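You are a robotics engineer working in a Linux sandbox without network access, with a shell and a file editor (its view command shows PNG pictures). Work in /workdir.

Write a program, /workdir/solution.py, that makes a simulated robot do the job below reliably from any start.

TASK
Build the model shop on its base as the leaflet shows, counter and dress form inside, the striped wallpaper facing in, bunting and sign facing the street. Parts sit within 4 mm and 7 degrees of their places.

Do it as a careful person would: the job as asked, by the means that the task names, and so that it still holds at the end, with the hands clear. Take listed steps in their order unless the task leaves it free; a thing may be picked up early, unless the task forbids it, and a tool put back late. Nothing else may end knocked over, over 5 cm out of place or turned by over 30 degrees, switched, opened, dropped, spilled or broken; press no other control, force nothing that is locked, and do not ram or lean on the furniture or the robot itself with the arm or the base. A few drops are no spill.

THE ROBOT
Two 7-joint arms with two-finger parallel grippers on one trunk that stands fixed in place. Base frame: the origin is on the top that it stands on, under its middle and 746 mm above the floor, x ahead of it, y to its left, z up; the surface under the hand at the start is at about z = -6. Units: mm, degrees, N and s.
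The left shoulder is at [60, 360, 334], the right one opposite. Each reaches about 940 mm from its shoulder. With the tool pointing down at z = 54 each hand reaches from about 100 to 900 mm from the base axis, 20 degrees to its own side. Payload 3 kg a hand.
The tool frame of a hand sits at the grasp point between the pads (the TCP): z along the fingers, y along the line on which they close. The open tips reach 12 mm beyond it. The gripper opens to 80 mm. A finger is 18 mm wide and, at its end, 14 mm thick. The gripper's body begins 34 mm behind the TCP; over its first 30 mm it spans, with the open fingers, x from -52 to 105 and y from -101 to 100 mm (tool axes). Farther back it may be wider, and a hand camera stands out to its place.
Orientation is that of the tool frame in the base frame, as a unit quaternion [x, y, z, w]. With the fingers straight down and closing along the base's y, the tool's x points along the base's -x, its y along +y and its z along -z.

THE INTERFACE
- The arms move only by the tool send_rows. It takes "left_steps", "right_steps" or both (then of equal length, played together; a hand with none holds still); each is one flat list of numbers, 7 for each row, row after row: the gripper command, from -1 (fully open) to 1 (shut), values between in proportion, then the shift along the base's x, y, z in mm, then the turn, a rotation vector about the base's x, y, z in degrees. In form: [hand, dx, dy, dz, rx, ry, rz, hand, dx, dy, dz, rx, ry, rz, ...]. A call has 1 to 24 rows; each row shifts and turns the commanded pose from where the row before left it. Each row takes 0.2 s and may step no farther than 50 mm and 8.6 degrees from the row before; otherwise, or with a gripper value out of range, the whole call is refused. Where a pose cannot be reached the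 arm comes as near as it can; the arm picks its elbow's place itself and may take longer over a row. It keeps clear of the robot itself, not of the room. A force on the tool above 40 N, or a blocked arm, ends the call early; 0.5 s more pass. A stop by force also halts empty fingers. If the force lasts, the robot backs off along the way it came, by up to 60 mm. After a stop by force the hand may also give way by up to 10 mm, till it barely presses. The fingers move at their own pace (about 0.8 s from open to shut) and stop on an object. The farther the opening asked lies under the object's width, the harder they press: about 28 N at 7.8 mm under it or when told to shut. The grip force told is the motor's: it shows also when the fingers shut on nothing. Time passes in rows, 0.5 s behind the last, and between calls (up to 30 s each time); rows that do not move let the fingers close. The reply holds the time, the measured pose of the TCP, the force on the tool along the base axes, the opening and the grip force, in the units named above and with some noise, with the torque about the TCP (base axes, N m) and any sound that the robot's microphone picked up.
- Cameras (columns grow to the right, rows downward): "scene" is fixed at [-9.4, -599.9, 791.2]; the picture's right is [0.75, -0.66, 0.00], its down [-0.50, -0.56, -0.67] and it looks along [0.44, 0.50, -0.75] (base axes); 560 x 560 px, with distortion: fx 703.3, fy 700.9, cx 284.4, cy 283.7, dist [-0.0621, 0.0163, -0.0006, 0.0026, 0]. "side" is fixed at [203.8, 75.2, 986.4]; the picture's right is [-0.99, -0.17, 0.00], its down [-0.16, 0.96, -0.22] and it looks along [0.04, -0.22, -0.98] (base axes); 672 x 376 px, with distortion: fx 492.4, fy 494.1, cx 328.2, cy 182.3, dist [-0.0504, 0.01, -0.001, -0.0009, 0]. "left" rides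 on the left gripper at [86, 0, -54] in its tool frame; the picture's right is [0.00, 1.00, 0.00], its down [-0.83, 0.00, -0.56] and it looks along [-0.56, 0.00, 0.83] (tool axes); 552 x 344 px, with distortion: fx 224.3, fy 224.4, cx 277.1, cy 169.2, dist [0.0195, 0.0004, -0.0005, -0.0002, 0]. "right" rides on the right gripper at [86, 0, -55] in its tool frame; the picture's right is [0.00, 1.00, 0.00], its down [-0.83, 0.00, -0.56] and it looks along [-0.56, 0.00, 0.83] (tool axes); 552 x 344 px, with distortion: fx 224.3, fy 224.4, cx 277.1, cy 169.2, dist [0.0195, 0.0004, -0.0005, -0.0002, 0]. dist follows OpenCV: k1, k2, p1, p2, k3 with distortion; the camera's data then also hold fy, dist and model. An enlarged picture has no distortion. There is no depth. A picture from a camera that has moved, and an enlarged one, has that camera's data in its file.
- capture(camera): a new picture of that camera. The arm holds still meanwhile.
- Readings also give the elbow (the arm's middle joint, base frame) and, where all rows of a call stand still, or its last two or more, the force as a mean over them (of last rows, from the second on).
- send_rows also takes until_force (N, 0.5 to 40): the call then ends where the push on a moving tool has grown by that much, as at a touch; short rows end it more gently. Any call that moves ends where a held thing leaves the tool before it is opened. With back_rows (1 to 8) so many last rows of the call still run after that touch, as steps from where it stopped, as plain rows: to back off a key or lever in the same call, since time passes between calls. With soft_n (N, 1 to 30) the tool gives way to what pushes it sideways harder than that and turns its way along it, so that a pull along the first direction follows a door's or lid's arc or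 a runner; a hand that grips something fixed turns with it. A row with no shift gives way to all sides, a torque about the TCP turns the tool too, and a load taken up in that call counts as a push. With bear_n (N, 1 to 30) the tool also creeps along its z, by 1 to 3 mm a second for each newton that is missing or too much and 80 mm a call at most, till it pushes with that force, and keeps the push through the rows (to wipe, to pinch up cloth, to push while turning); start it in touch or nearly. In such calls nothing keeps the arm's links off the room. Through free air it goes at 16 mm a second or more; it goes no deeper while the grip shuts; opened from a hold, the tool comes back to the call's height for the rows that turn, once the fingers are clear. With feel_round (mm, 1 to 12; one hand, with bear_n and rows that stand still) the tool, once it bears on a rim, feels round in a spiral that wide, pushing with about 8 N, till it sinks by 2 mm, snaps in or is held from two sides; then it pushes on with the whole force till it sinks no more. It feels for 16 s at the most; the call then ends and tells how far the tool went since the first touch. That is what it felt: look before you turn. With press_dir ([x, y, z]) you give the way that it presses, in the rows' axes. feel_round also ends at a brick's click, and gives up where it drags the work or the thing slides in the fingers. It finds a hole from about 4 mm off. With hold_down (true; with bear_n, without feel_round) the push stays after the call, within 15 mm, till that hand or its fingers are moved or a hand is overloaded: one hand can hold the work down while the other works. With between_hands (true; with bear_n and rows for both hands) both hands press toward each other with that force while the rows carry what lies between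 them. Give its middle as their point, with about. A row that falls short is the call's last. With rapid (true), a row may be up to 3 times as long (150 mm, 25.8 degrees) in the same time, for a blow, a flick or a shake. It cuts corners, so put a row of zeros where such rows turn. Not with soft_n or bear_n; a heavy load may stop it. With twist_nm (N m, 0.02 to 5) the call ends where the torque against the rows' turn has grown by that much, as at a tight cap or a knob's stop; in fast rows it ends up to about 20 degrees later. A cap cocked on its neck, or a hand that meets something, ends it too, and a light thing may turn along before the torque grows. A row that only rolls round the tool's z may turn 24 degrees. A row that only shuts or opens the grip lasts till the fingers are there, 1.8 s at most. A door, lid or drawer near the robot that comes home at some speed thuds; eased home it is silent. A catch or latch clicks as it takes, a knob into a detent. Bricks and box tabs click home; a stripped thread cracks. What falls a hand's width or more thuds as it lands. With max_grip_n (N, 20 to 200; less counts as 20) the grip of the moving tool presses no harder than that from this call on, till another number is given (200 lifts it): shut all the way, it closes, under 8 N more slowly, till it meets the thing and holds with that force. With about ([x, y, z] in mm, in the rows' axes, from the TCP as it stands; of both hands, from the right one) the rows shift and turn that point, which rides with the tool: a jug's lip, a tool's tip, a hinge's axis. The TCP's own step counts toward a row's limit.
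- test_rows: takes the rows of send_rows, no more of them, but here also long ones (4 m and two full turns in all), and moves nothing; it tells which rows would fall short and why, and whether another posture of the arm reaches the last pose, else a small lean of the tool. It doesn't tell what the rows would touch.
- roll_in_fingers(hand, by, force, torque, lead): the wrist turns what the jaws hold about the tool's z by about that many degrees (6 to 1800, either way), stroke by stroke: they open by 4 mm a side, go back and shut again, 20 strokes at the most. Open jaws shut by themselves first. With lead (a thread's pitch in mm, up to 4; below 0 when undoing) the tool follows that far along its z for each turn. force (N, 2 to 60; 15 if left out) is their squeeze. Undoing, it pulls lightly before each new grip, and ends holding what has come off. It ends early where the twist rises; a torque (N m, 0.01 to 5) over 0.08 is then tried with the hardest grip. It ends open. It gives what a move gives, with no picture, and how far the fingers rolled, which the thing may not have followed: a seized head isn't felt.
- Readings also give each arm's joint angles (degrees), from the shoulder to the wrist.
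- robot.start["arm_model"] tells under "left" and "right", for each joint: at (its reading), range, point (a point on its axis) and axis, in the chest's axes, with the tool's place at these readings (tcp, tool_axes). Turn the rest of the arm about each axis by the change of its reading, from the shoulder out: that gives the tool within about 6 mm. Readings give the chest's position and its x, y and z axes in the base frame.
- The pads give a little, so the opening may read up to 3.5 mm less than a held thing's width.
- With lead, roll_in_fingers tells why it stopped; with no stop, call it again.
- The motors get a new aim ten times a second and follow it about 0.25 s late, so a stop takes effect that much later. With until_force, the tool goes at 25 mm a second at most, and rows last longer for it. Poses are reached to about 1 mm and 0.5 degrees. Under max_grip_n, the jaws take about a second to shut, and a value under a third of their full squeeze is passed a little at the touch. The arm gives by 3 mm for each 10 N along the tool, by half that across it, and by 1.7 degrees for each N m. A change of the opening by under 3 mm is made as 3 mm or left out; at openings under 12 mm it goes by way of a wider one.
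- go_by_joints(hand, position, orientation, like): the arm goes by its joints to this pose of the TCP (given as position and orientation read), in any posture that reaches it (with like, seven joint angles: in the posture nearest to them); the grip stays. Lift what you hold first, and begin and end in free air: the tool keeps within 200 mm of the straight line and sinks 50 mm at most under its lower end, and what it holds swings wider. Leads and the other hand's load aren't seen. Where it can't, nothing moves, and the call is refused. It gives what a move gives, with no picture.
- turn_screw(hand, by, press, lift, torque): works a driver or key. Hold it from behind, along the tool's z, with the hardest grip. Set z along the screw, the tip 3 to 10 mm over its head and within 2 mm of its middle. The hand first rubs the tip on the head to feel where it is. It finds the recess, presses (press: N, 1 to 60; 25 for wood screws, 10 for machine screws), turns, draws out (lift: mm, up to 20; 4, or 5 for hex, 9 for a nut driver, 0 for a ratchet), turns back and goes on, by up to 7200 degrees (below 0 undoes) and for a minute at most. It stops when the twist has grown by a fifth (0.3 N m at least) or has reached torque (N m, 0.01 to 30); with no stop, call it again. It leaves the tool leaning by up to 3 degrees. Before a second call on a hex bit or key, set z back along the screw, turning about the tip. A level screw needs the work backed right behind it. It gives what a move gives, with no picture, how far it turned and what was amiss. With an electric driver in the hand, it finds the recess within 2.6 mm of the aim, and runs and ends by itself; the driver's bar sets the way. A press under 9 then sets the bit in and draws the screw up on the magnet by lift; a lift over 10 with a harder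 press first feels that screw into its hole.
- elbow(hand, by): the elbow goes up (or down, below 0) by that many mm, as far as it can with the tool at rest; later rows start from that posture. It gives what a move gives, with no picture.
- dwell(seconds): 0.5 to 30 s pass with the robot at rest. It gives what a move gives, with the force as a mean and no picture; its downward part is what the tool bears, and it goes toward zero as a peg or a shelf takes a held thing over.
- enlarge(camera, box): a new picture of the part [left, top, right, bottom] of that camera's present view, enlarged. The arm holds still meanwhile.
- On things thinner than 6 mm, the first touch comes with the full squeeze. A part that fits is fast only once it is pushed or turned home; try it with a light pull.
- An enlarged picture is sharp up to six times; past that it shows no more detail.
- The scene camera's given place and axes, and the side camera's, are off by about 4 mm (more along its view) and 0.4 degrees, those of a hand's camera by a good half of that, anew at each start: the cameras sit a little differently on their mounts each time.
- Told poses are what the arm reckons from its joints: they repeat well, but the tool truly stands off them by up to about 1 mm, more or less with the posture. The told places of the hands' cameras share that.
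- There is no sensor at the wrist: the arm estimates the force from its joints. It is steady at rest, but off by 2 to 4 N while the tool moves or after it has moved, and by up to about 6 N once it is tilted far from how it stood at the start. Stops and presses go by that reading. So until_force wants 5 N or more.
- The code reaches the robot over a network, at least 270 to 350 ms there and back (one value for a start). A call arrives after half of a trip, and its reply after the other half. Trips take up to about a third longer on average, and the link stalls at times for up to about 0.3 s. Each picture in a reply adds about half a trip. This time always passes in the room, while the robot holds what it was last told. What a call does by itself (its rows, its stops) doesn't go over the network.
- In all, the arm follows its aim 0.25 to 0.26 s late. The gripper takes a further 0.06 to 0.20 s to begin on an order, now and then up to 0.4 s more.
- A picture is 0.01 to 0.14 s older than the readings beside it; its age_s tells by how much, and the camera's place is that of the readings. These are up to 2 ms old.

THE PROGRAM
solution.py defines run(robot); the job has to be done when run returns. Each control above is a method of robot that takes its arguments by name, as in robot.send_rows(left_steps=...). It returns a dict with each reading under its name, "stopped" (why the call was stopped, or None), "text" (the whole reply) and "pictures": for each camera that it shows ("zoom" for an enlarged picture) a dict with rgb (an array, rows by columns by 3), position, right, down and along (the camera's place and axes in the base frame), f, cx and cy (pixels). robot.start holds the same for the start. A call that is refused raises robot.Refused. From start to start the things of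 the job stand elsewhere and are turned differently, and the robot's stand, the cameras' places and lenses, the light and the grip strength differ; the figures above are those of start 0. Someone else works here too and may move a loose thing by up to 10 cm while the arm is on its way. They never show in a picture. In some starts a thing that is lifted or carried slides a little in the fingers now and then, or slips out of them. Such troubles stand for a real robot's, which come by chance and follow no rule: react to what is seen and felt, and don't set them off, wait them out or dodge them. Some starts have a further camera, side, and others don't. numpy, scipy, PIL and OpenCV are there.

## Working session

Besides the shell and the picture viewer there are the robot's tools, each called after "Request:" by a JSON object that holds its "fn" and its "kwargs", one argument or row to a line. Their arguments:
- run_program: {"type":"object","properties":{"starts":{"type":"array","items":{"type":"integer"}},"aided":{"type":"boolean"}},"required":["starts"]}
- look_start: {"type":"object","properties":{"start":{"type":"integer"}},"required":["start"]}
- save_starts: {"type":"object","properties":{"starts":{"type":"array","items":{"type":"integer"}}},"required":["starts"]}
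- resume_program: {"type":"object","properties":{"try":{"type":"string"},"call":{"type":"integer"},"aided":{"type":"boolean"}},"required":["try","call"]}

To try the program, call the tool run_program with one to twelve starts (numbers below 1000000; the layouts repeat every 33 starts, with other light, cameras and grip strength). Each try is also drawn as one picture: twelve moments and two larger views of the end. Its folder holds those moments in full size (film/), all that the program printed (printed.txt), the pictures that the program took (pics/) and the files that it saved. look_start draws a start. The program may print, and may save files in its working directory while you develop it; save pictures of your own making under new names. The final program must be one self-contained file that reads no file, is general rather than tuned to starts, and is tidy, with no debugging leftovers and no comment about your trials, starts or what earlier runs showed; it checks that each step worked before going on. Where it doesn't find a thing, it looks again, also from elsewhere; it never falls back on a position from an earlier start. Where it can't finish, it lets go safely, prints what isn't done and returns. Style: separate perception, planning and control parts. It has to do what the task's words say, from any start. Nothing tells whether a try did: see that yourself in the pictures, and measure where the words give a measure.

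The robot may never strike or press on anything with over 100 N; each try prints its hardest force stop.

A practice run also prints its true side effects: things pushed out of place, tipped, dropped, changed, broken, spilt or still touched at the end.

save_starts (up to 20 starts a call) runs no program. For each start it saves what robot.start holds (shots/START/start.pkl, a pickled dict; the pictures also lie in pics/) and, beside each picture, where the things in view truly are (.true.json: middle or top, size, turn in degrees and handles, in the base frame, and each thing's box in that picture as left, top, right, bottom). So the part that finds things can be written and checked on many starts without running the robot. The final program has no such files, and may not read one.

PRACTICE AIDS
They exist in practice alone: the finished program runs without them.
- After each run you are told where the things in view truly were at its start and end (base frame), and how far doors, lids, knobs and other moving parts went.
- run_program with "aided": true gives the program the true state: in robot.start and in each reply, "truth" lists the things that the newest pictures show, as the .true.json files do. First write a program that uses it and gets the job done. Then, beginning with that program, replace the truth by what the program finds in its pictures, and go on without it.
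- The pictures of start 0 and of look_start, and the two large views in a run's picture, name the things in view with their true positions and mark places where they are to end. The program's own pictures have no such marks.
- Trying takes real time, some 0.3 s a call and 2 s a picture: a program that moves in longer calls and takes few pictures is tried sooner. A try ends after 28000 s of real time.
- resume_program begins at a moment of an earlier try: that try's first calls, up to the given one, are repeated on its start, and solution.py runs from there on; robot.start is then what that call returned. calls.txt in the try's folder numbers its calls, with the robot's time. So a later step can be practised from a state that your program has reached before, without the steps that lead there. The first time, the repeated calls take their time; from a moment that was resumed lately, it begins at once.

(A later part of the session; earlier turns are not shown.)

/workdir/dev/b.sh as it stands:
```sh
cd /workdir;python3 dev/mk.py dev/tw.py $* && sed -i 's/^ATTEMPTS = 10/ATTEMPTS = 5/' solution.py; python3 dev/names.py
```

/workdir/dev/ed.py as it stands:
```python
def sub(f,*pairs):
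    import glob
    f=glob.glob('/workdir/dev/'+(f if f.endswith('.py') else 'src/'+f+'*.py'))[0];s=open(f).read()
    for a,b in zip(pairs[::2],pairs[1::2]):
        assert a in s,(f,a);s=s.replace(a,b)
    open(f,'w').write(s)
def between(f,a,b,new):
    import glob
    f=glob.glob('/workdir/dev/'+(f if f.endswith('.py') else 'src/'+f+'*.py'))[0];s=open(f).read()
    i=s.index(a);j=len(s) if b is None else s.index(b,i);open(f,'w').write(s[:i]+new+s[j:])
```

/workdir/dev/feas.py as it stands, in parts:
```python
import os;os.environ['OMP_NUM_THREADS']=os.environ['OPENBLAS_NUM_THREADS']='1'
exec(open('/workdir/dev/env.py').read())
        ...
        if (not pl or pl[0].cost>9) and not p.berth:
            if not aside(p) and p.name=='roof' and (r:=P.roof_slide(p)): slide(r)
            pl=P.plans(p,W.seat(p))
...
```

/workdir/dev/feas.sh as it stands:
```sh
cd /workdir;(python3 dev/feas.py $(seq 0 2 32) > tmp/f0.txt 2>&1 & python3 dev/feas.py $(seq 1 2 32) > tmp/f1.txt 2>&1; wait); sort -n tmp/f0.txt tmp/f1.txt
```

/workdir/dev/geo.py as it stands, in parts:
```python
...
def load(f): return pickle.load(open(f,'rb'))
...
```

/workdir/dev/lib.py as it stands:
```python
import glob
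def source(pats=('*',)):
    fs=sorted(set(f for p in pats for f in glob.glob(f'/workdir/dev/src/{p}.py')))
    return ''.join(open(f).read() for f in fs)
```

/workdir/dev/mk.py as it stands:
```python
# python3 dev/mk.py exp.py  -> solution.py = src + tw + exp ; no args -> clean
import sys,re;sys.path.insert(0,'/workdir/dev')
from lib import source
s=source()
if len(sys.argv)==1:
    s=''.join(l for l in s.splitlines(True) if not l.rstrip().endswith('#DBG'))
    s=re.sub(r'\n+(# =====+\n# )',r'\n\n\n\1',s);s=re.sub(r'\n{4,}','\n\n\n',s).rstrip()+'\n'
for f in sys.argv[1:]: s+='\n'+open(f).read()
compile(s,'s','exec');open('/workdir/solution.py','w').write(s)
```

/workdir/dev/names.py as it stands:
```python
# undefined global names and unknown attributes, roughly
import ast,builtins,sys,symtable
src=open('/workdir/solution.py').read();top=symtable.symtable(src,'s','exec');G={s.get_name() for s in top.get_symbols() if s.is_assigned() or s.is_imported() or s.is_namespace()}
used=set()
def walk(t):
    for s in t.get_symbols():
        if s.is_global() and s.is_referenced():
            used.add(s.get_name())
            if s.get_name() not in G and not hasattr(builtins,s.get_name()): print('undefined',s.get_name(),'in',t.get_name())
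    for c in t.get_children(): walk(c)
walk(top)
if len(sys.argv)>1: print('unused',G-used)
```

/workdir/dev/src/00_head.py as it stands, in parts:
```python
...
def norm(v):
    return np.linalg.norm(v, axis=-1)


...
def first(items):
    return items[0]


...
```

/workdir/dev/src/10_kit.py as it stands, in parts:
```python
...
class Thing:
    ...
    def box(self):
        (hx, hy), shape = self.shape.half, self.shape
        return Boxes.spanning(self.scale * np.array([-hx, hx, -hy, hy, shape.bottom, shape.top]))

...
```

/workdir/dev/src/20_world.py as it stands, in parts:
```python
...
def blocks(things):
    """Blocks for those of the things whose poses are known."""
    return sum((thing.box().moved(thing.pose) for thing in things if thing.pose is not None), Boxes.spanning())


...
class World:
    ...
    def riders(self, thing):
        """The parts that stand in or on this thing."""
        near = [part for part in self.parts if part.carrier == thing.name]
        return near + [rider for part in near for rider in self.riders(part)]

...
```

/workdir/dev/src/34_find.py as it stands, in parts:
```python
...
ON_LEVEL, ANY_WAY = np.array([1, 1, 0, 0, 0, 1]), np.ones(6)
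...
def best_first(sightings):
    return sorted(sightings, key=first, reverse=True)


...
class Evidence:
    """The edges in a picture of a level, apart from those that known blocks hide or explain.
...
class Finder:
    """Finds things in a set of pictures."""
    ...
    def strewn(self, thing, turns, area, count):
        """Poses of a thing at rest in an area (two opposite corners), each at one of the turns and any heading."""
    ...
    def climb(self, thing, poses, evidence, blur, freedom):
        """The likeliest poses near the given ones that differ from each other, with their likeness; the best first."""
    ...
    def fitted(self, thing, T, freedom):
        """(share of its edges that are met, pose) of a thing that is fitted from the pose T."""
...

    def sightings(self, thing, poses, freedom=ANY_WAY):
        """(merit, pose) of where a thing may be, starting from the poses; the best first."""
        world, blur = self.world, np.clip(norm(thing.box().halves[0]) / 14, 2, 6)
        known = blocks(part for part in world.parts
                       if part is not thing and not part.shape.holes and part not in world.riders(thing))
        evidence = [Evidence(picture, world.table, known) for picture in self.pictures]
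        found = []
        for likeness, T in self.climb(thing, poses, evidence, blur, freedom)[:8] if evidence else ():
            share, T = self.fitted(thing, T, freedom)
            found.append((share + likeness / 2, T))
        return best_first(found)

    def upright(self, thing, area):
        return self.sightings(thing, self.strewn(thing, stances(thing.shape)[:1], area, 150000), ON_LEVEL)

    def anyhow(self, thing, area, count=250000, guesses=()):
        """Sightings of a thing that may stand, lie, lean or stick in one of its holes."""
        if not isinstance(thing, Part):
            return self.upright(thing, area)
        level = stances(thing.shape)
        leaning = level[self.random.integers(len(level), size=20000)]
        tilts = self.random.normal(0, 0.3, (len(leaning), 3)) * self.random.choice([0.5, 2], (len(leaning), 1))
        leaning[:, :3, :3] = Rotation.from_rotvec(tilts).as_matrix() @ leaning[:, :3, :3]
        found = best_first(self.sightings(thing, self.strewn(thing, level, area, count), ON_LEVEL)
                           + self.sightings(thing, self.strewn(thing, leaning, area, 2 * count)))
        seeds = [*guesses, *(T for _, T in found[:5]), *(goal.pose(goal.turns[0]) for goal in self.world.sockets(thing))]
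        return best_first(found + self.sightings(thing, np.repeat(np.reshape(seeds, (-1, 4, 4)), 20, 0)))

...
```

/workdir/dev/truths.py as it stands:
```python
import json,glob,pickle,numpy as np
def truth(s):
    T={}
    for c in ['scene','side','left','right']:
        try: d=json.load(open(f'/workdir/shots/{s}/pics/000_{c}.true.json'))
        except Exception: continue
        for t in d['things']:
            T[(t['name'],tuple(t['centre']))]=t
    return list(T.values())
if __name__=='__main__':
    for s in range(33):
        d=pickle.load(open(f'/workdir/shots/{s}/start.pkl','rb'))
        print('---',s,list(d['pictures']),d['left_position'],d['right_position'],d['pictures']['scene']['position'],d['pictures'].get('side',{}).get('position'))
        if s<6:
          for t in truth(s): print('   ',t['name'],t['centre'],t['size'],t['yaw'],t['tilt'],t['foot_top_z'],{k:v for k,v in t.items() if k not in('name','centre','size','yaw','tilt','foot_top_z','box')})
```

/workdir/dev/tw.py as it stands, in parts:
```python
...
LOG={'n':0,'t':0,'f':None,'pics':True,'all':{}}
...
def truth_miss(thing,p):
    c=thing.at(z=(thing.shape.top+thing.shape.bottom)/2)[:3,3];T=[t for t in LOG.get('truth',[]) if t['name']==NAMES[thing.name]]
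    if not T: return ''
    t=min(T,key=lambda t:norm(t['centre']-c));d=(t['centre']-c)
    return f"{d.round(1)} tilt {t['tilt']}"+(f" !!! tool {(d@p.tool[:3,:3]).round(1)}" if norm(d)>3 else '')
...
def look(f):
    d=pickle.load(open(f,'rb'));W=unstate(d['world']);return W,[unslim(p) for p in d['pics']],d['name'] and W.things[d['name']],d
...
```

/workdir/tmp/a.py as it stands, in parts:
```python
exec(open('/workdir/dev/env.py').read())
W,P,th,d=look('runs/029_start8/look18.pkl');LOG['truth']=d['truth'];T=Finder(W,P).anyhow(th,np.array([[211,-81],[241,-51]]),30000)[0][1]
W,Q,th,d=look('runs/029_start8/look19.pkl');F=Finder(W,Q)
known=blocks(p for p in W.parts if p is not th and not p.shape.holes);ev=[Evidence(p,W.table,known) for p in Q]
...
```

```bash
cd /workdir && cat > tmp/e.py <<'EOF'
exec(open('/workdir/dev/ed.py').read())
between('34_find','    def sightings(self','    def upright(self','''    def sightings(self, thing, poses, freedom=ANY_WAY, guesses=()):
        """(merit, pose) of where a thing may be, starting from the poses; the best first. Guesses are tried as they are."""
        world, blur = self.world, np.clip(norm(thing.box().halves[0]) / 14, 2, 6)
        known = blocks(part for part in world.parts
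                       if part is not thing and not part.shape.holes and part not in world.riders(thing))
        evidence = [Evidence(picture, world.table, known) for picture in self.pictures]
        found = []
        for likeness, T in self.climb(thing, poses, evidence, blur, freedom)[:8] + [(0, T) for T in guesses] if evidence else ():
            share, T = self.fitted(thing, T, freedom)
            found.append((share + max(likeness, *self.likeness(thing, T[None], evidence, 1.0)) / 2, T))
        return best_first(found)

''')
sub('34_find',"self.strewn(thing, level, area, count), ON_LEVEL)","self.strewn(thing, level, area, count), ON_LEVEL, guesses)")
EOF
python3 tmp/e.py; cat > dev/cl.py <<'EOF'
# redo all saved close looks: merit and distance from truth
import os;os.environ['OMP_NUM_THREADS']=os.environ['OPENBLAS_NUM_THREADS']='1'
exec(open('/workdir/dev/env.py').read())
note=lambda *a:None
files=sorted(f for g in sys.argv[2:] for f in glob.glob(f'/workdir/runs/{g}/look*.pkl'))
k=0
for f in files:
    d=pickle.load(open(f,'rb'))
    if d['kind']!='close': continue
    k+=1
    if k%2!=int(sys.argv[1]): continue
    W,P,th,d=look(f);LOG['truth']=d['truth'];t=time.time();F=Finder(W,P)
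    S=F.anyhow(th,d['area'],60000)
    if S: m,T=S[0];tw=replace(th,pose=T);print(f[14:-4],th.name,len(P),round(m,2),'t',round(tw.tilt),truth_miss(tw,P[0]).split('!')[0],round(time.time()-t),'s',flush=True)
EOF
(python3 dev/cl.py 0 '029*' '028*' > tmp/c0.txt 2>&1 & python3 dev/cl.py 1 '029*' '028*' > tmp/c1.txt 2>&1; wait); sort tmp/c0.txt tmp/c1.txt
```

```text
028_start1/look03 left pot 3 1.03 t 1 [-0.1 -0.4  0.2] tilt 0 3 s
028_start1/look04 stand 3 0.98 t 0 [-0.1  0.5  0.4] tilt 0 3 s
028_start1/look07 base 3 1.18 t 0 [-0.   0.1  0. ] tilt 0 3 s
028_start1/look09 stand 3 0.43 t 110 [ 18.  -92.3  -0.2] tilt 90  3 s
028_start1/look10 stand 3 0.39 t 92 [  38.4 -163.1  -71.7] tilt 90  4 s
028_start1/look11 stand 3 0.4 t 113 [ 18.  -92.   -1.2] tilt 90  3 s
028_start1/look12 stand 3 0.41 t 156 [  47.1 -142.7  -85.3] tilt 90  3 s
028_start1/look14 stand 3 0.46 t 141 [-139.  -521.8    2.1] tilt 90  3 s
028_start1/look15 stand 3 0.45 t 26 [ 100.4 -136.   -85.8] tilt 90  3 s
028_start1/look16 stand 3 0.39 t 165 [  74.8 -223.7  -80.7] tilt 90  4 s
028_start1/look17 stand 3 0.48 t 106 [ 117.5 -374.4   18.2] tilt 90  3 s
028_start1/look19 stand 3 0.48 t 148 [  46.2 -159.9  -78. ] tilt 90  3 s
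028_start1/look20 stand 3 0.43 t 32 [  40.8 -159.6  -81.2] tilt 90  4 s
028_start1/look21 stand 3 0.34 t 0 [   0.4 -159.5  -80. ] tilt 90  3 s
028_start1/look22 stand 3 0.45 t 176 [  50.8 -147.9  -70.6] tilt 90  3 s
028_start1/look24 stand 3 0.51 t 99 [-199.3  295.5    8.6] tilt 90  3 s
028_start1/look25 stand 3 0.53 t 108 [ 114.4 -374.5   18.1] tilt 90  3 s
028_start1/look26 stand 3 0.3 t 117 [ -39.4 -366.4    6.9] tilt 90  3 s
028_start1/look27 stand 3 0.25 t 123 [ 273.4 -306.7   12.6] tilt 90  3 s
028_start1/look29 stand 3 0.44 t 114 [ 100.5 -138.2  -71.2] tilt 90  3 s
028_start1/look30 stand 3 0.51 t 157 [ 25.5 -88.4 -78.7] tilt 90  3 s
028_start1/look31 stand 3 0.39 t 93 [  39.7 -161.7  -74.2] tilt 90  3 s
028_start1/look32 stand 3 0.44 t 126 [   5.3 -185.7  -71.9] tilt 90  3 s
028_start1/look34 stand 3 0.51 t 3 [  23.7 -215.   -76.3] tilt 90  4 s
028_start1/look35 stand 3 0.65 t 55 [-215.6  107.9    1.5] tilt 90  3 s
028_start1/look36 stand 3 0.41 t 124 [-247.5 -284.3    3.8] tilt 90  3 s
028_start1/look37 stand 3 0.42 t 67 [  84.2 -220.5  -83.5] tilt 90  4 s
028_start2/look03 left pot 3 0.97 t 1 [ 0.4  0.5 -0.3] tilt 0 3 s
028_start2/look06 base 3 1.17 t 0 [-0.2 -0.3 -0.7] tilt 0 3 s
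028_start2/look08 dress form 3 1.09 t 0 [ 0.1  0.2 -0.3] tilt 0 3 s
028_start3/look03 left pot 3 0.99 t 0 [-0.6 -0.6 -0.8] tilt 0 3 s
028_start3/look06 base 3 1.22 t 0 [-0.5 -0.3  0.2] tilt 0 3 s
028_start4/look03 left pot 3 0.95 t 0 [-0.4  0.  -0.3] tilt 0 3 s
028_start4/look06 middle pot 3 0.92 t 1 [ 0.5  0.1 -0.9] tilt 0 3 s
028_start4/look08 middle pot 3 0.94 t 0 [ 0.3  0.2 -1.2] tilt 0 3 s
028_start5/look03 left pot 3 1.1 t 0 [ 0.6  0.4 -0.6] tilt 0 3 s
028_start5/look04 middle pot 3 1.02 t 0 [-0.1 -0.3 -0.6] tilt 0 3 s
028_start5/look07 counter 3 1.1 t 1 [0.7 0.2 0.7] tilt 0 3 s
028_start5/look09 counter 3 1.09 t 0 [ 0.8 -0.1  0.6] tilt 0 3 s
028_start5/look11 counter 3 1.08 t 0 [0.6 0.1 0.6] tilt 0 3 s
028_start6/look03 left pot 3 1.03 t 1 [-0.3 -0.2 -0.3] tilt 0 3 s
028_start6/look04 stand 3 0.98 t 0 [-0.2 -0.4 -0.4] tilt 0 3 s
028_start6/look07 base 3 1.18 t 0 [0.3 0.4 0.2] tilt 0 3 s
029_start5/look03 left pot 3 1.0 t 0 [-0.1 -0.2 -0.6] tilt 0 3 s
029_start5/look06 counter 3 1.09 t 0 [0.  0.1 0.6] tilt 0 3 s
029_start5/look08 base 3 1.2 t 0 [ 0.3  0.8 -0.2] tilt 0 3 s
029_start5/look10 stand 3 1.01 t 90 [-0.2  1.1  0.6] tilt 90 3 s
029_start7/look03 left pot 3 0.93 t 0 [-0.1 -1.3 -1. ] tilt 0 3 s
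029_start7/look06 counter 3 1.06 t 88 [ 0.2 -1.   0.2] tilt 88 3 s
029_start7/look08 base 3 1.19 t 0 [ 0.6 -0.4  0.3] tilt 0 3 s
029_start8/look03 rack 3 0.92 t 0 [ 0.3  0.2 -0.6] tilt 0 6 s
029_start8/look04 left pot 3 1.03 t 0 [ 0.8  0.3 -1.2] tilt 0 3 s
029_start8/look05 stand 3 0.45 t 49 [170.2 -39.6 -88. ] tilt 0  3 s
029_start8/look06 stand 3 0.39 t 23 [174.7 -73.1 -83.5] tilt 0  3 s
029_start8/look07 stand 3 0.38 t 101 [133.3 -20.7 -66. ] tilt 0  3 s
029_start8/look08 stand 3 0.41 t 50 [118.4 -68.2 -82.4] tilt 0  3 s
029_start8/look10 stand 3 0.89 t 0 [ 0.5 -0.8  0.5] tilt 0 3 s
029_start8/look13 counter 3 1.11 t 180 [ 0.6  0.  -0.1] tilt 180 3 s
029_start8/look15 base 3 1.21 t 0 [ 0.2  0.5 -0.6] tilt 0 3 s
029_start8/look17 middle pot 3 1.0 t 83 [ 0.6  0.6 -0.8] tilt 84 3 s
029_start8/look19 stand 3 0.59 t 100 [ 0.3 -1.7  1.7] tilt 90 3 s
029_start9/look03 left pot 3 0.98 t 0 [-0.5 -0.7 -0.4] tilt 0 3 s
```

```bash
cd /workdir && cat > tmp/t.py <<'EOF'
exec(open('/workdir/dev/env.py').read())
note=lambda *a:None
W,P,th,d=look('runs/029_start8/look18.pkl');LOG['truth']=d['truth']
S=Finder(W,P).anyhow(th,d['area'])
for m,T in S[:3]: tw=replace(th,pose=T);print(round(m,2),round(tw.tilt),truth_miss(tw,P[0]).split('!')[0])
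g=S[0][1]
W,P,th,d=look('runs/029_start8/look19.pkl')
S=Finder(W,P).anyhow(th,d['area'],60000,[g])
for m,T in S[:3]: tw=replace(th,pose=T);print(round(m,2),round(tw.tilt),truth_miss(tw,P[0]).split('!')[0])
EOF
python3 tmp/t.py; sed -i 's/P.roof_slide(p)/P.freeing_slide(p)/; s/if not aside(p) and p.name==.roof. and/if not aside(p) and/' dev/feas.py; time bash dev/feas.sh | cut -c1-260
```

```text
0.7 89 [1.1 2.4 2.1] tilt 90 
0.69 90 [1.1 2.5 1.8] tilt 90 
0.67 84 [0.5 2.  3.8] tilt 90 
0.59 100 [ 0.3 -1.7  1.7] tilt 90
0.59 100 [ 0.3 -1.7  1.6] tilt 90
0.53 101 [ 0.9 -2.2  0.3] tilt 90
0 7s [0.6]
1 14s counter:r-12/1.0+5.5 [43.9] slide base[75. 50.]120 ->1.9 6s chimney:r40/2.0+0.6 middle pot:r30/2.2+1.8
2 10s [11.1] slide base[25. 75.]-90 ->1.4 4s middle pot:l30/1.7+2.1
3 14s aside(counter r-58/1.9+1.7) [4.1] slide base[-25.  50.]-105 ->1.0 4s
4 10s [1.4]
5 20s [36.5] slide base[75. 25.]105 ->1.6 10s sign:r-12/0.7+4.8
6 19s [20.3] slide base[50.  0.]-60 ->1.8 6s aside(middle pot r-40/3.1+1.8)
7 15s [5.3] slide base[25. 25.]15 ->1.6 7s middle pot:l40/2.1+1.6
8 21s [7.2] slide base[ 0. 50.]-120 ->1.5 7s NOASIDE(roof) slide roof[-18. -30.]0 aside(middle pot l-12/1.6+1.0)
9 11s aside(counter r-50/2.5+1.9) [4.6] slide base[25. 25.]-60 ->0.8 4s
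10 15s [4.3] slide base[50. 50.]15 ->1.3 5s aside(chimney r-58/2.0+2.0)
11 6s [3.1] roof:r-22/2.5+1.6 middle pot:r40/0.4+2.3
12 22s [5.4] slide base[25.  0.]-105 ->1.3 12s aside(middle pot l-12/1.0+0.3)
13 10s [4.0] slide base[0. 0.]-120 ->0.9 4s aside(roof r-40/1.8+1.6)
14 20s [6.9] aside(roof r12/0.6+0.4) slide base[50.  0.]-90 ->1.7 15s chimney:r30/3.5+1.1 middle pot:l30/3.1+2.2
15 5s [1.9]
16 14s aside(counter r40/1.7+0.5) [45.0] slide base[100.  50.]90 ->1.3 5s
17 22s [24.5] aside(roof r0/0.4+0.4) slide base[75. 50.]-60 ->1.8 12s hem aside(middle pot l30/1.3+0.5)
18 9s [1.7]
19 18s [32.1] aside(roof r0/0.7+0.3) slide base[100.  75.]-75 ->1.8 9s stand:r30/5.6+0.4 left pot:r30/2.4+2.2
20 11s [3.1] aside(left pot l22/1.5+0.3)
21 10s [3.8] slide base[-25.   0.]-105 ->1.0 5s middle pot:l30/3.4+1.6
22 13s [4.0] slide base[ 0. 75.]-90 ->1.2 7s NOASIDE(roof) slide roof[-18. -30.]0
23 10s [5.9] slide base[75.  0.]-75 ->0.4 3s
24 16s [7.0] slide base[50.  0.]-60 ->1.4 6s hem aside(roof r0/0.2+0.4) aside(chimney r-40/4.7+1.7) aside(middle pot r40/3.4+0.4) middle pot:r30/0.4+4.1
25 8s [1.2]
26 13s [26.1] slide base[ 0. 25.]-120 ->1.2 4s hem aside(middle pot l40/3.2+0.9)
27 18s [4.0] aside(roof r0/0.6+0.5) slide base[ 50. -25.]-75 ->0.9 9s hem aside(chimney l12/2.4+0.4)
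28 15s [43.2] aside(dress form l0/0.7+0.4) aside(roof l-12/1.8+0.2) slide base[ 25. 150.]-15 ->1.0 9s
29 12s [2.8] hem aside(roof l0/0.6+0.5)
30 15s [4.1] slide base[ 0. 25.]90 ->1.5 8s
31 16s [5.0] aside(roof r12/0.3+0.7) slide base[50. 25.]-60 ->1.2 8s
32 6s [1.3] aside(left pot l0/1.6+0.9)
real	3m57.502s
user	7m23.107s
sys	0m0.196s
```

```bash
cd /workdir && bash dev/b.sh
```

```text
(no output)
```

Request:
{"fn": "run_program", "kwargs": {
  "starts": [8,9,10,11,12,13,14,15,16,17,18,20],
  "aided": true
}}

```text
start 8: the program ran to its end; ended at 1256 s after 765 calls; force stops 0; side effects: none; picture: runs/030_start8/film.png
truly, at the start (base frame, mm): shop base middle [274.0, -200.0, 2.0], turned -74.0 degrees; shop counter middle [435.0, -382.0, 11.0], turned 21.0 degrees; dress form stand middle [441.0, -43.0, 17.0], turned -64.0 degrees; dress form middle [295.0, -361.0, 12.0], turned -70.0 degrees; long shop wall middle [317.0, 29.0, 39.0], turned -88.0 degrees; short shop wall middle [185.0, 69.0, 39.0], turned -88.0 degrees; short shop wall middle [232.0, -17.0, 39.0], turned -88.0 degrees; gate panel middle [229.0, 65.0, 39.0], turned -88.0 degrees; window panel middle [274.0, 28.0, 39.0], turned -88.0 degrees; shop roof middle [438.0, -240.0, 4.0], turned 100.0 degrees; shop sign middle [142.0, 58.0, 17.0], turned -88.0 degrees; chimney middle [377.0, -424.0, 11.0], turned -8.0 degrees; rose pot middle [374.0, -365.0, 10.0], turned 141.0 degrees; rose pot middle [125.0, -184.0, 10.0], turned 109.0 degrees; street lamp middle [145.0, -20.0, 42.0], turned -88.0 degrees; shop leaflet middle [584.0, -224.0, 118.0], turned -89.0 degrees
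truly, at the end (base frame, mm): shop base middle [272.0, -152.0, 2.0], turned 169.0 degrees; shop counter middle [295.0, -183.0, 16.0], turned 168.0 degrees; dress form stand middle [241.0, -166.0, 21.0], turned -55.0 degrees; dress form middle [241.0, -166.0, 45.0], turned -87.0 degrees; long shop wall middle [263.0, -197.0, 39.0], turned 169.0 degrees; short shop wall middle [337.0, -187.0, 39.0], turned 79.0 degrees; short shop wall middle [198.0, -159.0, 39.0], turned -101.0 degrees; gate panel middle [318.0, -158.0, 39.0], turned 169.0 degrees; window panel middle [246.0, -144.0, 39.0], turned 169.0 degrees; shop roof middle [267.0, -174.0, 81.0], turned 169.0 degrees; shop sign middle [282.0, -161.0, 97.0], turned 169.0 degrees; chimney middle [213.0, -172.0, 96.0], turned 79.0 degrees; rose pot middle [353.0, -133.0, 15.0], turned 168.0 degrees; rose pot middle [296.0, -122.0, 15.0], turned -129.0 degrees; street lamp middle [205.0, -101.0, 42.0], turned -12.0 degrees; spacer strip middle [177.0, -738.0, 7.0], turned 0.0 degrees
BAD [] 0

start 9: the program did not end by itself; ended at 39 s after 45 calls; force stops 0; side effects: none; picture: runs/030_start9/film.png
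truly, at the start (base frame, mm): shop base middle [363.0, -320.0, -2.0], turned -86.0 degrees; shop counter middle [102.0, -485.0, 7.0], turned 139.0 degrees; dress form stand middle [500.0, -157.0, 14.0], turned -52.0 degrees; dress form middle [265.0, -393.0, 8.0], turned 17.0 degrees; long shop wall middle [515.0, -30.0, 38.0], turned -89.0 degrees; short shop wall middle [371.0, 14.0, 38.0], turned -89.0 degrees; short shop wall middle [421.0, -80.0, 38.0], turned -89.0 degrees; gate panel middle [419.0, 10.0, 38.0], turned -89.0 degrees; window panel middle [467.0, -31.0, 38.0], turned -89.0 degrees; shop roof middle [532.0, -419.0, 0.0], turned 63.0 degrees; shop sign middle [324.0, 3.0, 14.0], turned -89.0 degrees; chimney middle [403.0, -538.0, 8.0], turned 107.0 degrees; rose pot middle [334.0, -461.0, 7.0], turned -175.0 degrees; rose pot middle [182.0, -230.0, 7.0], turned -116.0 degrees; street lamp middle [326.0, -82.0, 41.0], turned -89.0 degrees; shop leaflet middle [711.0, -301.0, 115.0], turned -86.0 degrees
truly, at the end (base frame, mm): shop base middle [363.0, -320.0, -2.0], turned -86.0 degrees; shop counter middle [102.0, -485.0, 7.0], turned 139.0 degrees; dress form stand middle [500.0, -157.0, 14.0], turned -52.0 degrees; dress form middle [265.0, -393.0, 8.0], turned 17.0 degrees; long shop wall middle [515.0, -30.0, 38.0], turned -89.0 degrees; short shop wall middle [371.0, 14.0, 38.0], turned -89.0 degrees; short shop wall middle [421.0, -80.0, 38.0], turned -89.0 degrees; gate panel middle [419.0, 10.0, 38.0], turned -89.0 degrees; window panel middle [467.0, -31.0, 38.0], turned -89.0 degrees; shop roof middle [532.0, -419.0, 0.0], turned 63.0 degrees; shop sign middle [324.0, 3.0, 14.0], turned -89.0 degrees; chimney middle [403.0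, -538.0, 8.0], turned 107.0 degrees; rose pot middle [334.0, -461.0, 7.0], turned -175.0 degrees; rose pot middle [182.0, -230.0, 7.0], turned -116.0 degrees; street lamp middle [326.0, -82.0, 41.0], turned -89.0 degrees; book page middle [297.0, -679.0, 4.0], turned -85.0 degrees

start 10: the program did not end by itself; ended at 132 s after 75 calls; force stops 0; side effects: none; picture: runs/030_start10/film.png
truly, at the start (base frame, mm): shop base middle [272.0, -303.0, 1.0], turned 161.0 degrees; shop counter middle [304.0, -466.0, 9.0], turned -18.0 degrees; dress form stand middle [330.0, 13.0, 15.0], turned -123.0 degrees; dress form middle [539.0, -286.0, 10.0], turned -114.0 degrees; long shop wall middle [437.0, -97.0, 37.0], turned -90.0 degrees; short shop wall middle [308.0, -54.0, 37.0], turned -90.0 degrees; short shop wall middle [351.0, -140.0, 37.0], turned -90.0 degrees; gate panel middle [351.0, -59.0, 37.0], turned -90.0 degrees; window panel middle [394.0, -97.0, 37.0], turned -90.0 degrees; shop roof middle [440.0, -420.0, 3.0], turned -82.0 degrees; shop sign middle [265.0, -64.0, 15.0], turned -90.0 degrees; chimney middle [130.0, -457.0, 10.0], turned 117.0 degrees; rose pot middle [362.0, -549.0, 9.0], turned 20.0 degrees; rose pot middle [232.0, -566.0, 9.0], turned 157.0 degrees; street lamp middle [265.0, -140.0, 40.0], turned -90.0 degrees; book page middle [439.0, -698.0, 7.0], turned -88.0 degrees
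truly, at the end (base frame, mm): shop base middle [272.0, -303.0, 1.0], turned 161.0 degrees; shop counter middle [304.0, -466.0, 9.0], turned -18.0 degrees; dress form stand middle [330.0, 13.0, 15.0], turned -123.0 degrees; dress form middle [539.0, -286.0, 10.0], turned -114.0 degrees; long shop wall middle [437.0, -97.0, 37.0], turned -90.0 degrees; short shop wall middle [308.0, -54.0, 37.0], turned -90.0 degrees; short shop wall middle [351.0, -140.0, 37.0], turned -90.0 degrees; gate panel middle [351.0, -59.0, 37.0], turned -90.0 degrees; window panel middle [394.0, -97.0, 37.0], turned -90.0 degrees; shop roof middle [440.0, -420.0, 3.0], turned -82.0 degrees; shop sign middle [265.0, -64.0, 15.0], turned -90.0 degrees; chimney middle [130.0, -457.0, 10.0], turned 117.0 degrees; rose pot middle [362.0, -549.0, 9.0], turned 20.0 degrees; rose pot middle [232.0, -566.0, 9.0], turned 157.0 degrees; street lamp middle [265.0, -140.0, 40.0], turned -90.0 degrees; wall rack middle [351.0, -97.0, 1.0], turned -90.0 degrees

start 11: the program did not end by itself; ended at 39 s after 45 calls; force stops 0; side effects: none; picture: runs/030_start11/film.png
truly, at the start (base frame, mm): shop base middle [349.0, -192.0, 1.0], turned -85.0 degrees; shop counter middle [501.0, -152.0, 10.0], turned 172.0 degrees; dress form stand middle [203.0, 50.0, 16.0], turned 33.0 degrees; dress form middle [457.0, -321.0, 11.0], turned 75.0 degrees; long shop wall middle [459.0, 47.0, 40.0], turned -88.0 degrees; short shop wall middle [319.0, 89.0, 40.0], turned -88.0 degrees; short shop wall middle [368.0, -2.0, 40.0], turned -88.0 degrees; gate panel middle [365.0, 85.0, 40.0], turned -88.0 degrees; window panel middle [413.0, 46.0, 40.0], turned -88.0 degrees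; shop roof middle [276.0, -434.0, 3.0], turned 169.0 degrees; shop sign middle [273.0, 77.0, 16.0], turned -88.0 degrees; chimney middle [440.0, -372.0, 10.0], turned -46.0 degrees; rose pot middle [248.0, -178.0, 9.0], turned -44.0 degrees; rose pot middle [359.0, -321.0, 9.0], turned -108.0 degrees; street lamp middle [276.0, -5.0, 43.0], turned -88.0 degrees; book page middle [447.0, -564.0, 7.0], turned -86.0 degrees
truly, at the end (base frame, mm): shop base middle [349.0, -192.0, 1.0], turned -85.0 degrees; shop counter middle [501.0, -152.0, 10.0], turned 172.0 degrees; dress form stand middle [203.0, 50.0, 16.0], turned 33.0 degrees; dress form middle [457.0, -321.0, 11.0], turned 75.0 degrees; long shop wall middle [459.0, 47.0, 40.0], turned -88.0 degrees; short shop wall middle [319.0, 89.0, 40.0], turned -88.0 degrees; short shop wall middle [368.0, -2.0, 40.0], turned -88.0 degrees; gate panel middle [365.0, 85.0, 40.0], turned -88.0 degrees; window panel middle [413.0, 46.0, 40.0], turned -88.0 degrees; shop roof middle [276.0, -434.0, 3.0], turned 169.0 degrees; shop sign middle [273.0, 77.0, 16.0], turned -88.0 degrees; chimney middle [440.0, -372.0, 10.0], turned -46.0 degrees; rose pot middle [248.0, -178.0, 9.0], turned -44.0 degrees; rose pot middle [359.0, -321.0, 9.0], turned -108.0 degrees; street lamp middle [276.0, -5.0, 43.0], turned -88.0 degrees; book page middle [261.0, -577.0, 7.0], turned -86.0 degrees

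start 12: the program did not end by itself; ended at 37 s after 45 calls; force stops 0; side effects: none; picture: runs/030_start12/film.png
truly, at the start (base frame, mm): shop base middle [341.0, -212.0, 0.0], turned -74.0 degrees; shop counter middle [321.0, -356.0, 8.0], turned -153.0 degrees; dress form stand middle [210.0, -273.0, 14.0], turned 96.0 degrees; dress form middle [323.0, -427.0, 9.0], turned -173.0 degrees; long shop wall middle [331.0, -14.0, 36.0], turned -86.0 degrees; short shop wall middle [200.0, 21.0, 36.0], turned -86.0 degrees; short shop wall middle [248.0, -62.0, 36.0], turned -86.0 degrees; gate panel middle [243.0, 19.0, 36.0], turned -86.0 degrees; window panel middle [288.0, -17.0, 36.0], turned -86.0 degrees; shop roof middle [515.0, -372.0, 2.0], turned 71.0 degrees; shop sign middle [157.0, 8.0, 14.0], turned -86.0 degrees; chimney middle [186.0, -183.0, 9.0], turned -10.0 degrees; rose pot middle [331.0, -511.0, 8.0], turned -145.0 degrees; rose pot middle [212.0, -225.0, 8.0], turned -74.0 degrees; street lamp middle [162.0, -68.0, 39.0], turned -86.0 degrees; book cover middle [373.0, -629.0, 7.0], turned -84.0 degrees
truly, at the end (base frame, mm): shop base middle [341.0, -212.0, 0.0], turned -74.0 degrees; shop counter middle [321.0, -356.0, 8.0], turned -153.0 degrees; dress form stand middle [210.0, -273.0, 14.0], turned 96.0 degrees; dress form middle [323.0, -427.0, 9.0], turned -173.0 degrees; long shop wall middle [331.0, -14.0, 36.0], turned -86.0 degrees; short shop wall middle [200.0, 21.0, 36.0], turned -86.0 degrees; short shop wall middle [248.0, -62.0, 36.0], turned -86.0 degrees; gate panel middle [243.0, 19.0, 36.0], turned -86.0 degrees; window panel middle [288.0, -17.0, 36.0], turned -86.0 degrees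; shop roof middle [515.0, -372.0, 2.0], turned 71.0 degrees; shop sign middle [157.0, 8.0, 14.0], turned -86.0 degrees; chimney middle [186.0, -183.0, 9.0], turned -10.0 degrees; rose pot middle [331.0, -511.0, 8.0], turned -145.0 degrees; rose pot middle [212.0, -225.0, 8.0], turned -74.0 degrees; street lamp middle [162.0, -68.0, 39.0], turned -86.0 degrees; book page middle [287.0, -637.0, 6.0], turned -84.0 degrees

start 13: the program did not end by itself; ended at 37 s after 45 calls; force stops 0; side effects: none; picture: runs/030_start13/film.png
truly, at the start (base frame, mm): shop base middle [321.0, -118.0, 3.0], turned -88.0 degrees; shop counter middle [210.0, -306.0, 12.0], turned -84.0 degrees; dress form stand middle [419.0, 246.0, 18.0], turned 167.0 degrees; dress form middle [168.0, -185.0, 13.0], turned -176.0 degrees; long shop wall middle [411.0, 99.0, 41.0], turned -83.0 degrees; short shop wall middle [270.0, 128.0, 41.0], turned -83.0 degrees; short shop wall middle [326.0, 43.0, 41.0], turned -83.0 degrees; gate panel middle [316.0, 129.0, 41.0], turned -83.0 degrees; window panel middle [366.0, 94.0, 41.0], turned -83.0 degrees; shop roof middle [463.0, -207.0, 5.0], turned 63.0 degrees; shop sign middle [226.0, 113.0, 18.0], turned -83.0 degrees; chimney middle [361.0, -242.0, 12.0], turned 159.0 degrees; rose pot middle [311.0, -247.0, 11.0], turned 108.0 degrees; rose pot middle [273.0, -347.0, 11.0], turned 129.0 degrees; street lamp middle [236.0, 33.0, 44.0], turned -83.0 degrees; shop leaflet middle [669.0, -75.0, 122.0], turned -83.0 degrees
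truly, at the end (base frame, mm): shop base middle [321.0, -118.0, 3.0], turned -88.0 degrees; shop counter middle [210.0, -306.0, 12.0], turned -84.0 degrees; dress form stand middle [419.0, 246.0, 18.0], turned 167.0 degrees; dress form middle [168.0, -185.0, 13.0], turned -176.0 degrees; long shop wall middle [411.0, 99.0, 41.0], turned -83.0 degrees; short shop wall middle [270.0, 128.0, 41.0], turned -83.0 degrees; short shop wall middle [326.0, 43.0, 41.0], turned -83.0 degrees; gate panel middle [316.0, 129.0, 41.0], turned -83.0 degrees; window panel middle [366.0, 94.0, 41.0], turned -83.0 degrees; shop roof middle [463.0, -207.0, 5.0], turned 63.0 degrees; shop sign middle [226.0, 113.0, 18.0], turned -83.0 degrees; chimney middle [361.0, -242.0, 12.0], turned 159.0 degrees; rose pot middle [311.0, -247.0, 11.0], turned 108.0 degrees; rose pot middle [273.0, -347.0, 11.0], turned 129.0 degrees; street lamp middle [236.0, 33.0, 44.0], turned -83.0 degrees; spacer strip middle [234.0, -606.0, 7.0], turned 2.0 degrees

start 14: the program ran to its end; ended at 1404 s after 828 calls; force stops 0; side effects: none; picture: runs/030_start14/film.png
truly, at the start (base frame, mm): shop base middle [334.0, -286.0, -3.0], turned -88.0 degrees; shop counter middle [271.0, -447.0, 6.0], turned 165.0 degrees; dress form stand middle [136.0, -225.0, 11.0], turned -159.0 degrees; dress form middle [302.0, -133.0, 6.0], turned -17.0 degrees; long shop wall middle [475.0, -10.0, 34.0], turned -94.0 degrees; short shop wall middle [346.0, 44.0, 34.0], turned -94.0 degrees; short shop wall middle [383.0, -47.0, 34.0], turned -94.0 degrees; gate panel middle [390.0, 36.0, 34.0], turned -94.0 degrees; window panel middle [431.0, -7.0, 34.0], turned -94.0 degrees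; shop roof middle [478.0, -306.0, -1.0], turned -62.0 degrees; shop sign middle [302.0, 38.0, 11.0], turned -94.0 degrees; chimney middle [147.0, -501.0, 6.0], turned 120.0 degrees; rose pot middle [504.0, -491.0, 5.0], turned -13.0 degrees; rose pot middle [187.0, -400.0, 5.0], turned 121.0 degrees; street lamp middle [296.0, -40.0, 37.0], turned -94.0 degrees; book page middle [445.0, -641.0, 3.0], turned -86.0 degrees
truly, at the end (base frame, mm): shop base middle [383.0, -285.0, -3.0], turned -176.0 degrees; shop counter middle [414.0, -309.0, 10.0], turned -176.0 degrees; dress form stand middle [357.0, -307.0, 16.0], turned -116.0 degrees; dress form middle [357.0, -307.0, 40.0], turned 109.0 degrees; long shop wall middle [386.0, -332.0, 34.0], turned -176.0 degrees; short shop wall middle [456.0, -302.0, 34.0], turned 94.0 degrees; short shop wall middle [313.0, -312.0, 34.0], turned -86.0 degrees; gate panel middle [429.0, -279.0, 34.0], turned -176.0 degrees; window panel middle [355.0, -285.0, 34.0], turned -176.0 degrees; shop roof middle [384.0, -307.0, 76.0], turned -176.0 degrees; shop sign middle [395.0, -290.0, 93.0], turned -176.0 degrees; chimney middle [331.0, -320.0, 92.0], turned -176.0 degrees; rose pot middle [398.0, -249.0, 10.0], turned 15.0 degrees; rose pot middle [456.0, -245.0, 10.0], turned -125.0 degrees; street lamp middle [304.0, -254.0, 37.0], turned 4.0 degrees; spacer strip middle [261.0, -758.0, 2.0], turned 4.0 degrees
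BAD [] 0

start 15: the program did not end by itself; ended at 128 s after 78 calls; force stops 0; side effects: none; picture: runs/030_start15/film.png
truly, at the start (base frame, mm): shop base middle [257.0, -104.0, 6.0], turned -178.0 degrees; shop counter middle [160.0, -229.0, 15.0], turned 163.0 degrees; dress form stand middle [162.0, 260.0, 21.0], turned 155.0 degrees; dress form middle [311.0, -219.0, 15.0], turned 72.0 degrees; long shop wall middle [383.0, 118.0, 44.0], turned -76.0 degrees; short shop wall middle [242.0, 129.0, 44.0], turned -76.0 degrees; short shop wall middle [307.0, 52.0, 44.0], turned -76.0 degrees; gate panel middle [286.0, 135.0, 44.0], turned -76.0 degrees; window panel middle [339.0, 107.0, 44.0], turned -76.0 degrees; shop roof middle [447.0, -113.0, 8.0], turned -82.0 degrees; shop sign middle [201.0, 108.0, 21.0], turned -76.0 degrees; chimney middle [416.0, -301.0, 15.0], turned 43.0 degrees; rose pot middle [259.0, -350.0, 14.0], turned -107.0 degrees; rose pot middle [248.0, -259.0, 14.0], turned -56.0 degrees; street lamp middle [220.0, 31.0, 47.0], turned -76.0 degrees; shop leaflet middle [633.0, -49.0, 128.0], turned -96.0 degrees
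truly, at the end (base frame, mm): shop base middle [257.0, -104.0, 6.0], turned -178.0 degrees; shop counter middle [160.0, -229.0, 15.0], turned 163.0 degrees; dress form stand middle [162.0, 260.0, 21.0], turned 155.0 degrees; dress form middle [311.0, -219.0, 15.0], turned 72.0 degrees; long shop wall middle [383.0, 118.0, 44.0], turned -76.0 degrees; short shop wall middle [242.0, 129.0, 44.0], turned -76.0 degrees; short shop wall middle [307.0, 52.0, 44.0], turned -76.0 degrees; gate panel middle [286.0, 135.0, 44.0], turned -76.0 degrees; window panel middle [339.0, 107.0, 44.0], turned -76.0 degrees; shop roof middle [447.0, -113.0, 8.0], turned -82.0 degrees; shop sign middle [201.0, 108.0, 21.0], turned -76.0 degrees; chimney middle [416.0, -301.0, 15.0], turned 43.0 degrees; rose pot middle [259.0, -350.0, 14.0], turned -107.0 degrees; rose pot middle [248.0, -259.0, 14.0], turned -56.0 degrees; street lamp middle [220.0, 31.0, 47.0], turned -76.0 degrees; wall rack middle [296.0, 96.0, 6.0], turned -76.0 degrees

start 16: the program did not end by itself; ended at 107 s after 73 calls; force stops 0; side effects: none; picture: runs/030_start16/film.png
truly, at the start (base frame, mm): shop base middle [243.0, -352.0, 2.0], turned -15.0 degrees; shop counter middle [172.0, -490.0, 10.0], turned -121.0 degrees; dress form stand middle [526.0, -63.0, 16.0], turned 122.0 degrees; dress form middle [463.0, -448.0, 11.0], turned 171.0 degrees; long shop wall middle [412.0, -43.0, 38.0], turned -82.0 degrees; short shop wall middle [278.0, -18.0, 38.0], turned -82.0 degrees; short shop wall middle [332.0, -97.0, 38.0], turned -82.0 degrees; gate panel middle [321.0, -17.0, 38.0], turned -82.0 degrees; window panel middle [369.0, -49.0, 38.0], turned -82.0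 degrees; shop roof middle [511.0, -273.0, 3.0], turned -51.0 degrees; shop sign middle [236.0, -33.0, 16.0], turned -82.0 degrees; chimney middle [274.0, -214.0, 10.0], turned 13.0 degrees; rose pot middle [508.0, -402.0, 9.0], turned -41.0 degrees; rose pot middle [468.0, -75.0, 9.0], turned 173.0 degrees; street lamp middle [247.0, -109.0, 41.0], turned -82.0 degrees; book cover middle [392.0, -650.0, 9.0], turned -84.0 degrees
truly, at the end (base frame, mm): shop base middle [243.0, -352.0, 2.0], turned -15.0 degrees; shop counter middle [172.0, -490.0, 10.0], turned -121.0 degrees; dress form stand middle [526.0, -63.0, 16.0], turned 122.0 degrees; dress form middle [463.0, -448.0, 11.0], turned 171.0 degrees; long shop wall middle [412.0, -43.0, 38.0], turned -82.0 degrees; short shop wall middle [278.0, -18.0, 38.0], turned -82.0 degrees; short shop wall middle [332.0, -97.0, 38.0], turned -82.0 degrees; gate panel middle [321.0, -17.0, 38.0], turned -82.0 degrees; window panel middle [369.0, -49.0, 38.0], turned -82.0 degrees; shop roof middle [511.0, -273.0, 3.0], turned -51.0 degrees; shop sign middle [236.0, -33.0, 16.0], turned -82.0 degrees; chimney middle [274.0, -214.0, 10.0], turned 13.0 degrees; rose pot middle [508.0, -402.0, 9.0], turned -41.0 degrees; rose pot middle [468.0, -75.0, 9.0], turned 173.0 degrees; street lamp middle [247.0, -109.0, 41.0], turned -82.0 degrees; wall rack middle [326.0, -55.0, 2.0], turned -82.0 degrees

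start 17: the program did not end by itself; ended at 51 s after 45 calls; force stops 0; side effects: none; picture: runs/030_start17/film.png
truly, at the start (base frame, mm): shop base middle [270.0, -328.0, 3.0], turned -99.0 degrees; shop counter middle [401.0, -362.0, 12.0], turned -131.0 degrees; dress form stand middle [175.0, -26.0, 18.0], turned 69.0 degrees; dress form middle [162.0, -512.0, 13.0], turned -17.0 degrees; long shop wall middle [413.0, -40.0, 40.0], turned -85.0 degrees; short shop wall middle [278.0, -6.0, 40.0], turned -85.0 degrees; short shop wall middle [329.0, -91.0, 40.0], turned -85.0 degrees; gate panel middle [323.0, -8.0, 40.0], turned -85.0 degrees; window panel middle [370.0, -43.0, 40.0], turned -85.0 degrees; shop roof middle [457.0, -241.0, 5.0], turned -179.0 degrees; shop sign middle [235.0, -20.0, 18.0], turned -85.0 degrees; chimney middle [452.0, -464.0, 12.0], turned -152.0 degrees; rose pot middle [395.0, -512.0, 11.0], turned 28.0 degrees; rose pot middle [182.0, -322.0, 11.0], turned 81.0 degrees; street lamp middle [242.0, -98.0, 43.0], turned -85.0 degrees; book page middle [345.0, -656.0, 10.0], turned -95.0 degrees
truly, at the end (base frame, mm): shop base middle [270.0, -328.0, 3.0], turned -99.0 degrees; shop counter middle [401.0, -362.0, 12.0], turned -131.0 degrees; dress form stand middle [175.0, -26.0, 18.0], turned 69.0 degrees; dress form middle [162.0, -512.0, 13.0], turned -17.0 degrees; long shop wall middle [413.0, -40.0, 40.0], turned -85.0 degrees; short shop wall middle [278.0, -6.0, 40.0], turned -85.0 degrees; short shop wall middle [329.0, -91.0, 40.0], turned -85.0 degrees; gate panel middle [323.0, -8.0, 40.0], turned -85.0 degrees; window panel middle [370.0, -43.0, 40.0], turned -85.0 degrees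; shop roof middle [457.0, -241.0, 5.0], turned -179.0 degrees; shop sign middle [235.0, -20.0, 18.0], turned -85.0 degrees; chimney middle [452.0, -464.0, 12.0], turned -152.0 degrees; rose pot middle [395.0, -512.0, 11.0], turned 28.0 degrees; rose pot middle [182.0, -322.0, 11.0], turned 81.0 degrees; street lamp middle [242.0, -98.0, 43.0], turned -85.0 degrees; book page middle [345.0, -656.0, 10.0], turned -95.0 degrees

start 18: the program ran to its end; ended at 1511 s after 818 calls; force stops 0; side effects: shop pot is still touched; picture: runs/030_start18/film.png
truly, at the start (base frame, mm): shop base middle [183.0, -159.0, 5.0], turned 162.0 degrees; shop counter middle [238.0, -277.0, 13.0], turned 1.0 degrees; dress form stand middle [173.0, 163.0, 18.0], turned -100.0 degrees; dress form middle [311.0, -99.0, 13.0], turned -164.0 degrees; long shop wall middle [422.0, 97.0, 40.0], turned -82.0 degrees; short shop wall middle [293.0, 121.0, 40.0], turned -82.0 degrees; short shop wall middle [345.0, 44.0, 40.0], turned -82.0 degrees; gate panel middle [334.0, 122.0, 40.0], turned -82.0 degrees; window panel middle [381.0, 91.0, 40.0], turned -82.0 degrees; shop roof middle [478.0, -235.0, 7.0], turned -165.0 degrees; shop sign middle [253.0, 106.0, 18.0], turned -82.0 degrees; chimney middle [450.0, -136.0, 13.0], turned -15.0 degrees; rose pot middle [476.0, -308.0, 12.0], turned -79.0 degrees; rose pot middle [320.0, -244.0, 12.0], turned -147.0 degrees; street lamp middle [263.0, 32.0, 42.0], turned -82.0 degrees; shop leaflet middle [677.0, -159.0, 128.0], turned -90.0 degrees
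truly, at the end (base frame, mm): shop base middle [183.0, -158.0, 5.0], turned 162.0 degrees; shop counter middle [202.0, -190.0, 17.0], turned -18.0 degrees; dress form middle [153.0, -169.0, 45.0], turned -133.0 degrees; long shop wall middle [170.0, -200.0, 40.0], turned 162.0 degrees; short shop wall middle [241.0, -199.0, 39.0], turned 72.0 degrees; short shop wall middle [113.0, -157.0, 39.0], turned -108.0 degrees; gate panel middle [226.0, -170.0, 39.0], turned 162.0 degrees; window panel middle [160.0, -148.0, 39.0], turned 162.0 degrees; shop roof middle [177.0, -178.0, 79.0], turned 162.0 degrees; shop sign middle [192.0, -167.0, 95.0], turned 162.0 degrees; chimney middle [126.0, -171.0, 95.0], turned -18.0 degrees; rose pot middle [262.0, -149.0, 17.0], turned -96.0 degrees; rose pot middle [246.0, -720.0, 371.0], turned -31.0 degrees; street lamp middle [125.0, -103.0, 42.0], turned -33.0 degrees; spacer strip middle [224.0, -737.0, 10.0], turned 2.0 degrees; spacer strip middle [222.0, -694.0, 10.0], turned 2.0 degrees
Not done, since no hand has a way to move the middle pot. Not seated: middle pot.
BAD [('middle pot', [-55.7, 0.3, -0.9], 0, 0)] 1

start 20: the program did not end by itself; ended at 124 s after 78 calls; force stops 0; side effects: none; picture: runs/030_start20/film.png
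truly, at the start (base frame, mm): shop base middle [223.0, -132.0, -2.0], turned 48.0 degrees; shop counter middle [390.0, -273.0, 6.0], turned 153.0 degrees; dress form stand middle [411.0, -160.0, 12.0], turned -166.0 degrees; dress form middle [311.0, -334.0, 7.0], turned -179.0 degrees; long shop wall middle [371.0, 140.0, 34.0], turned -89.0 degrees; short shop wall middle [240.0, 182.0, 34.0], turned -89.0 degrees; short shop wall middle [284.0, 96.0, 34.0], turned -89.0 degrees; gate panel middle [283.0, 178.0, 34.0], turned -89.0 degrees; window panel middle [327.0, 140.0, 34.0], turned -89.0 degrees; shop roof middle [420.0, -45.0, 0.0], turned -77.0 degrees; shop sign middle [196.0, 172.0, 12.0], turned -89.0 degrees; chimney middle [364.0, -135.0, 7.0], turned -75.0 degrees; rose pot middle [173.0, -278.0, 6.0], turned -4.0 degrees; rose pot middle [438.0, -195.0, 6.0], turned 80.0 degrees; street lamp middle [197.0, 95.0, 37.0], turned -89.0 degrees; shop leaflet middle [688.0, -105.0, 121.0], turned -91.0 degrees
truly, at the end (base frame, mm): shop base middle [223.0, -132.0, -2.0], turned 48.0 degrees; shop counter middle [390.0, -273.0, 6.0], turned 153.0 degrees; dress form stand middle [411.0, -160.0, 12.0], turned -166.0 degrees; dress form middle [311.0, -334.0, 7.0], turned -179.0 degrees; long shop wall middle [371.0, 140.0, 34.0], turned -89.0 degrees; short shop wall middle [240.0, 182.0, 34.0], turned -89.0 degrees; short shop wall middle [284.0, 96.0, 34.0], turned -89.0 degrees; gate panel middle [283.0, 178.0, 34.0], turned -89.0 degrees; window panel middle [327.0, 140.0, 34.0], turned -89.0 degrees; shop roof middle [420.0, -45.0, 0.0], turned -77.0 degrees; shop sign middle [196.0, 172.0, 12.0], turned -89.0 degrees; chimney middle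 [364.0, -135.0, 7.0], turned -75.0 degrees; rose pot middle [173.0, -278.0, 6.0], turned -4.0 degrees; rose pot middle [438.0, -195.0, 6.0], turned 80.0 degrees; street lamp middle [197.0, 95.0, 37.0], turned -89.0 degrees; wall rack middle [284.0, 139.0, -2.0], turned -89.0 degrees
```

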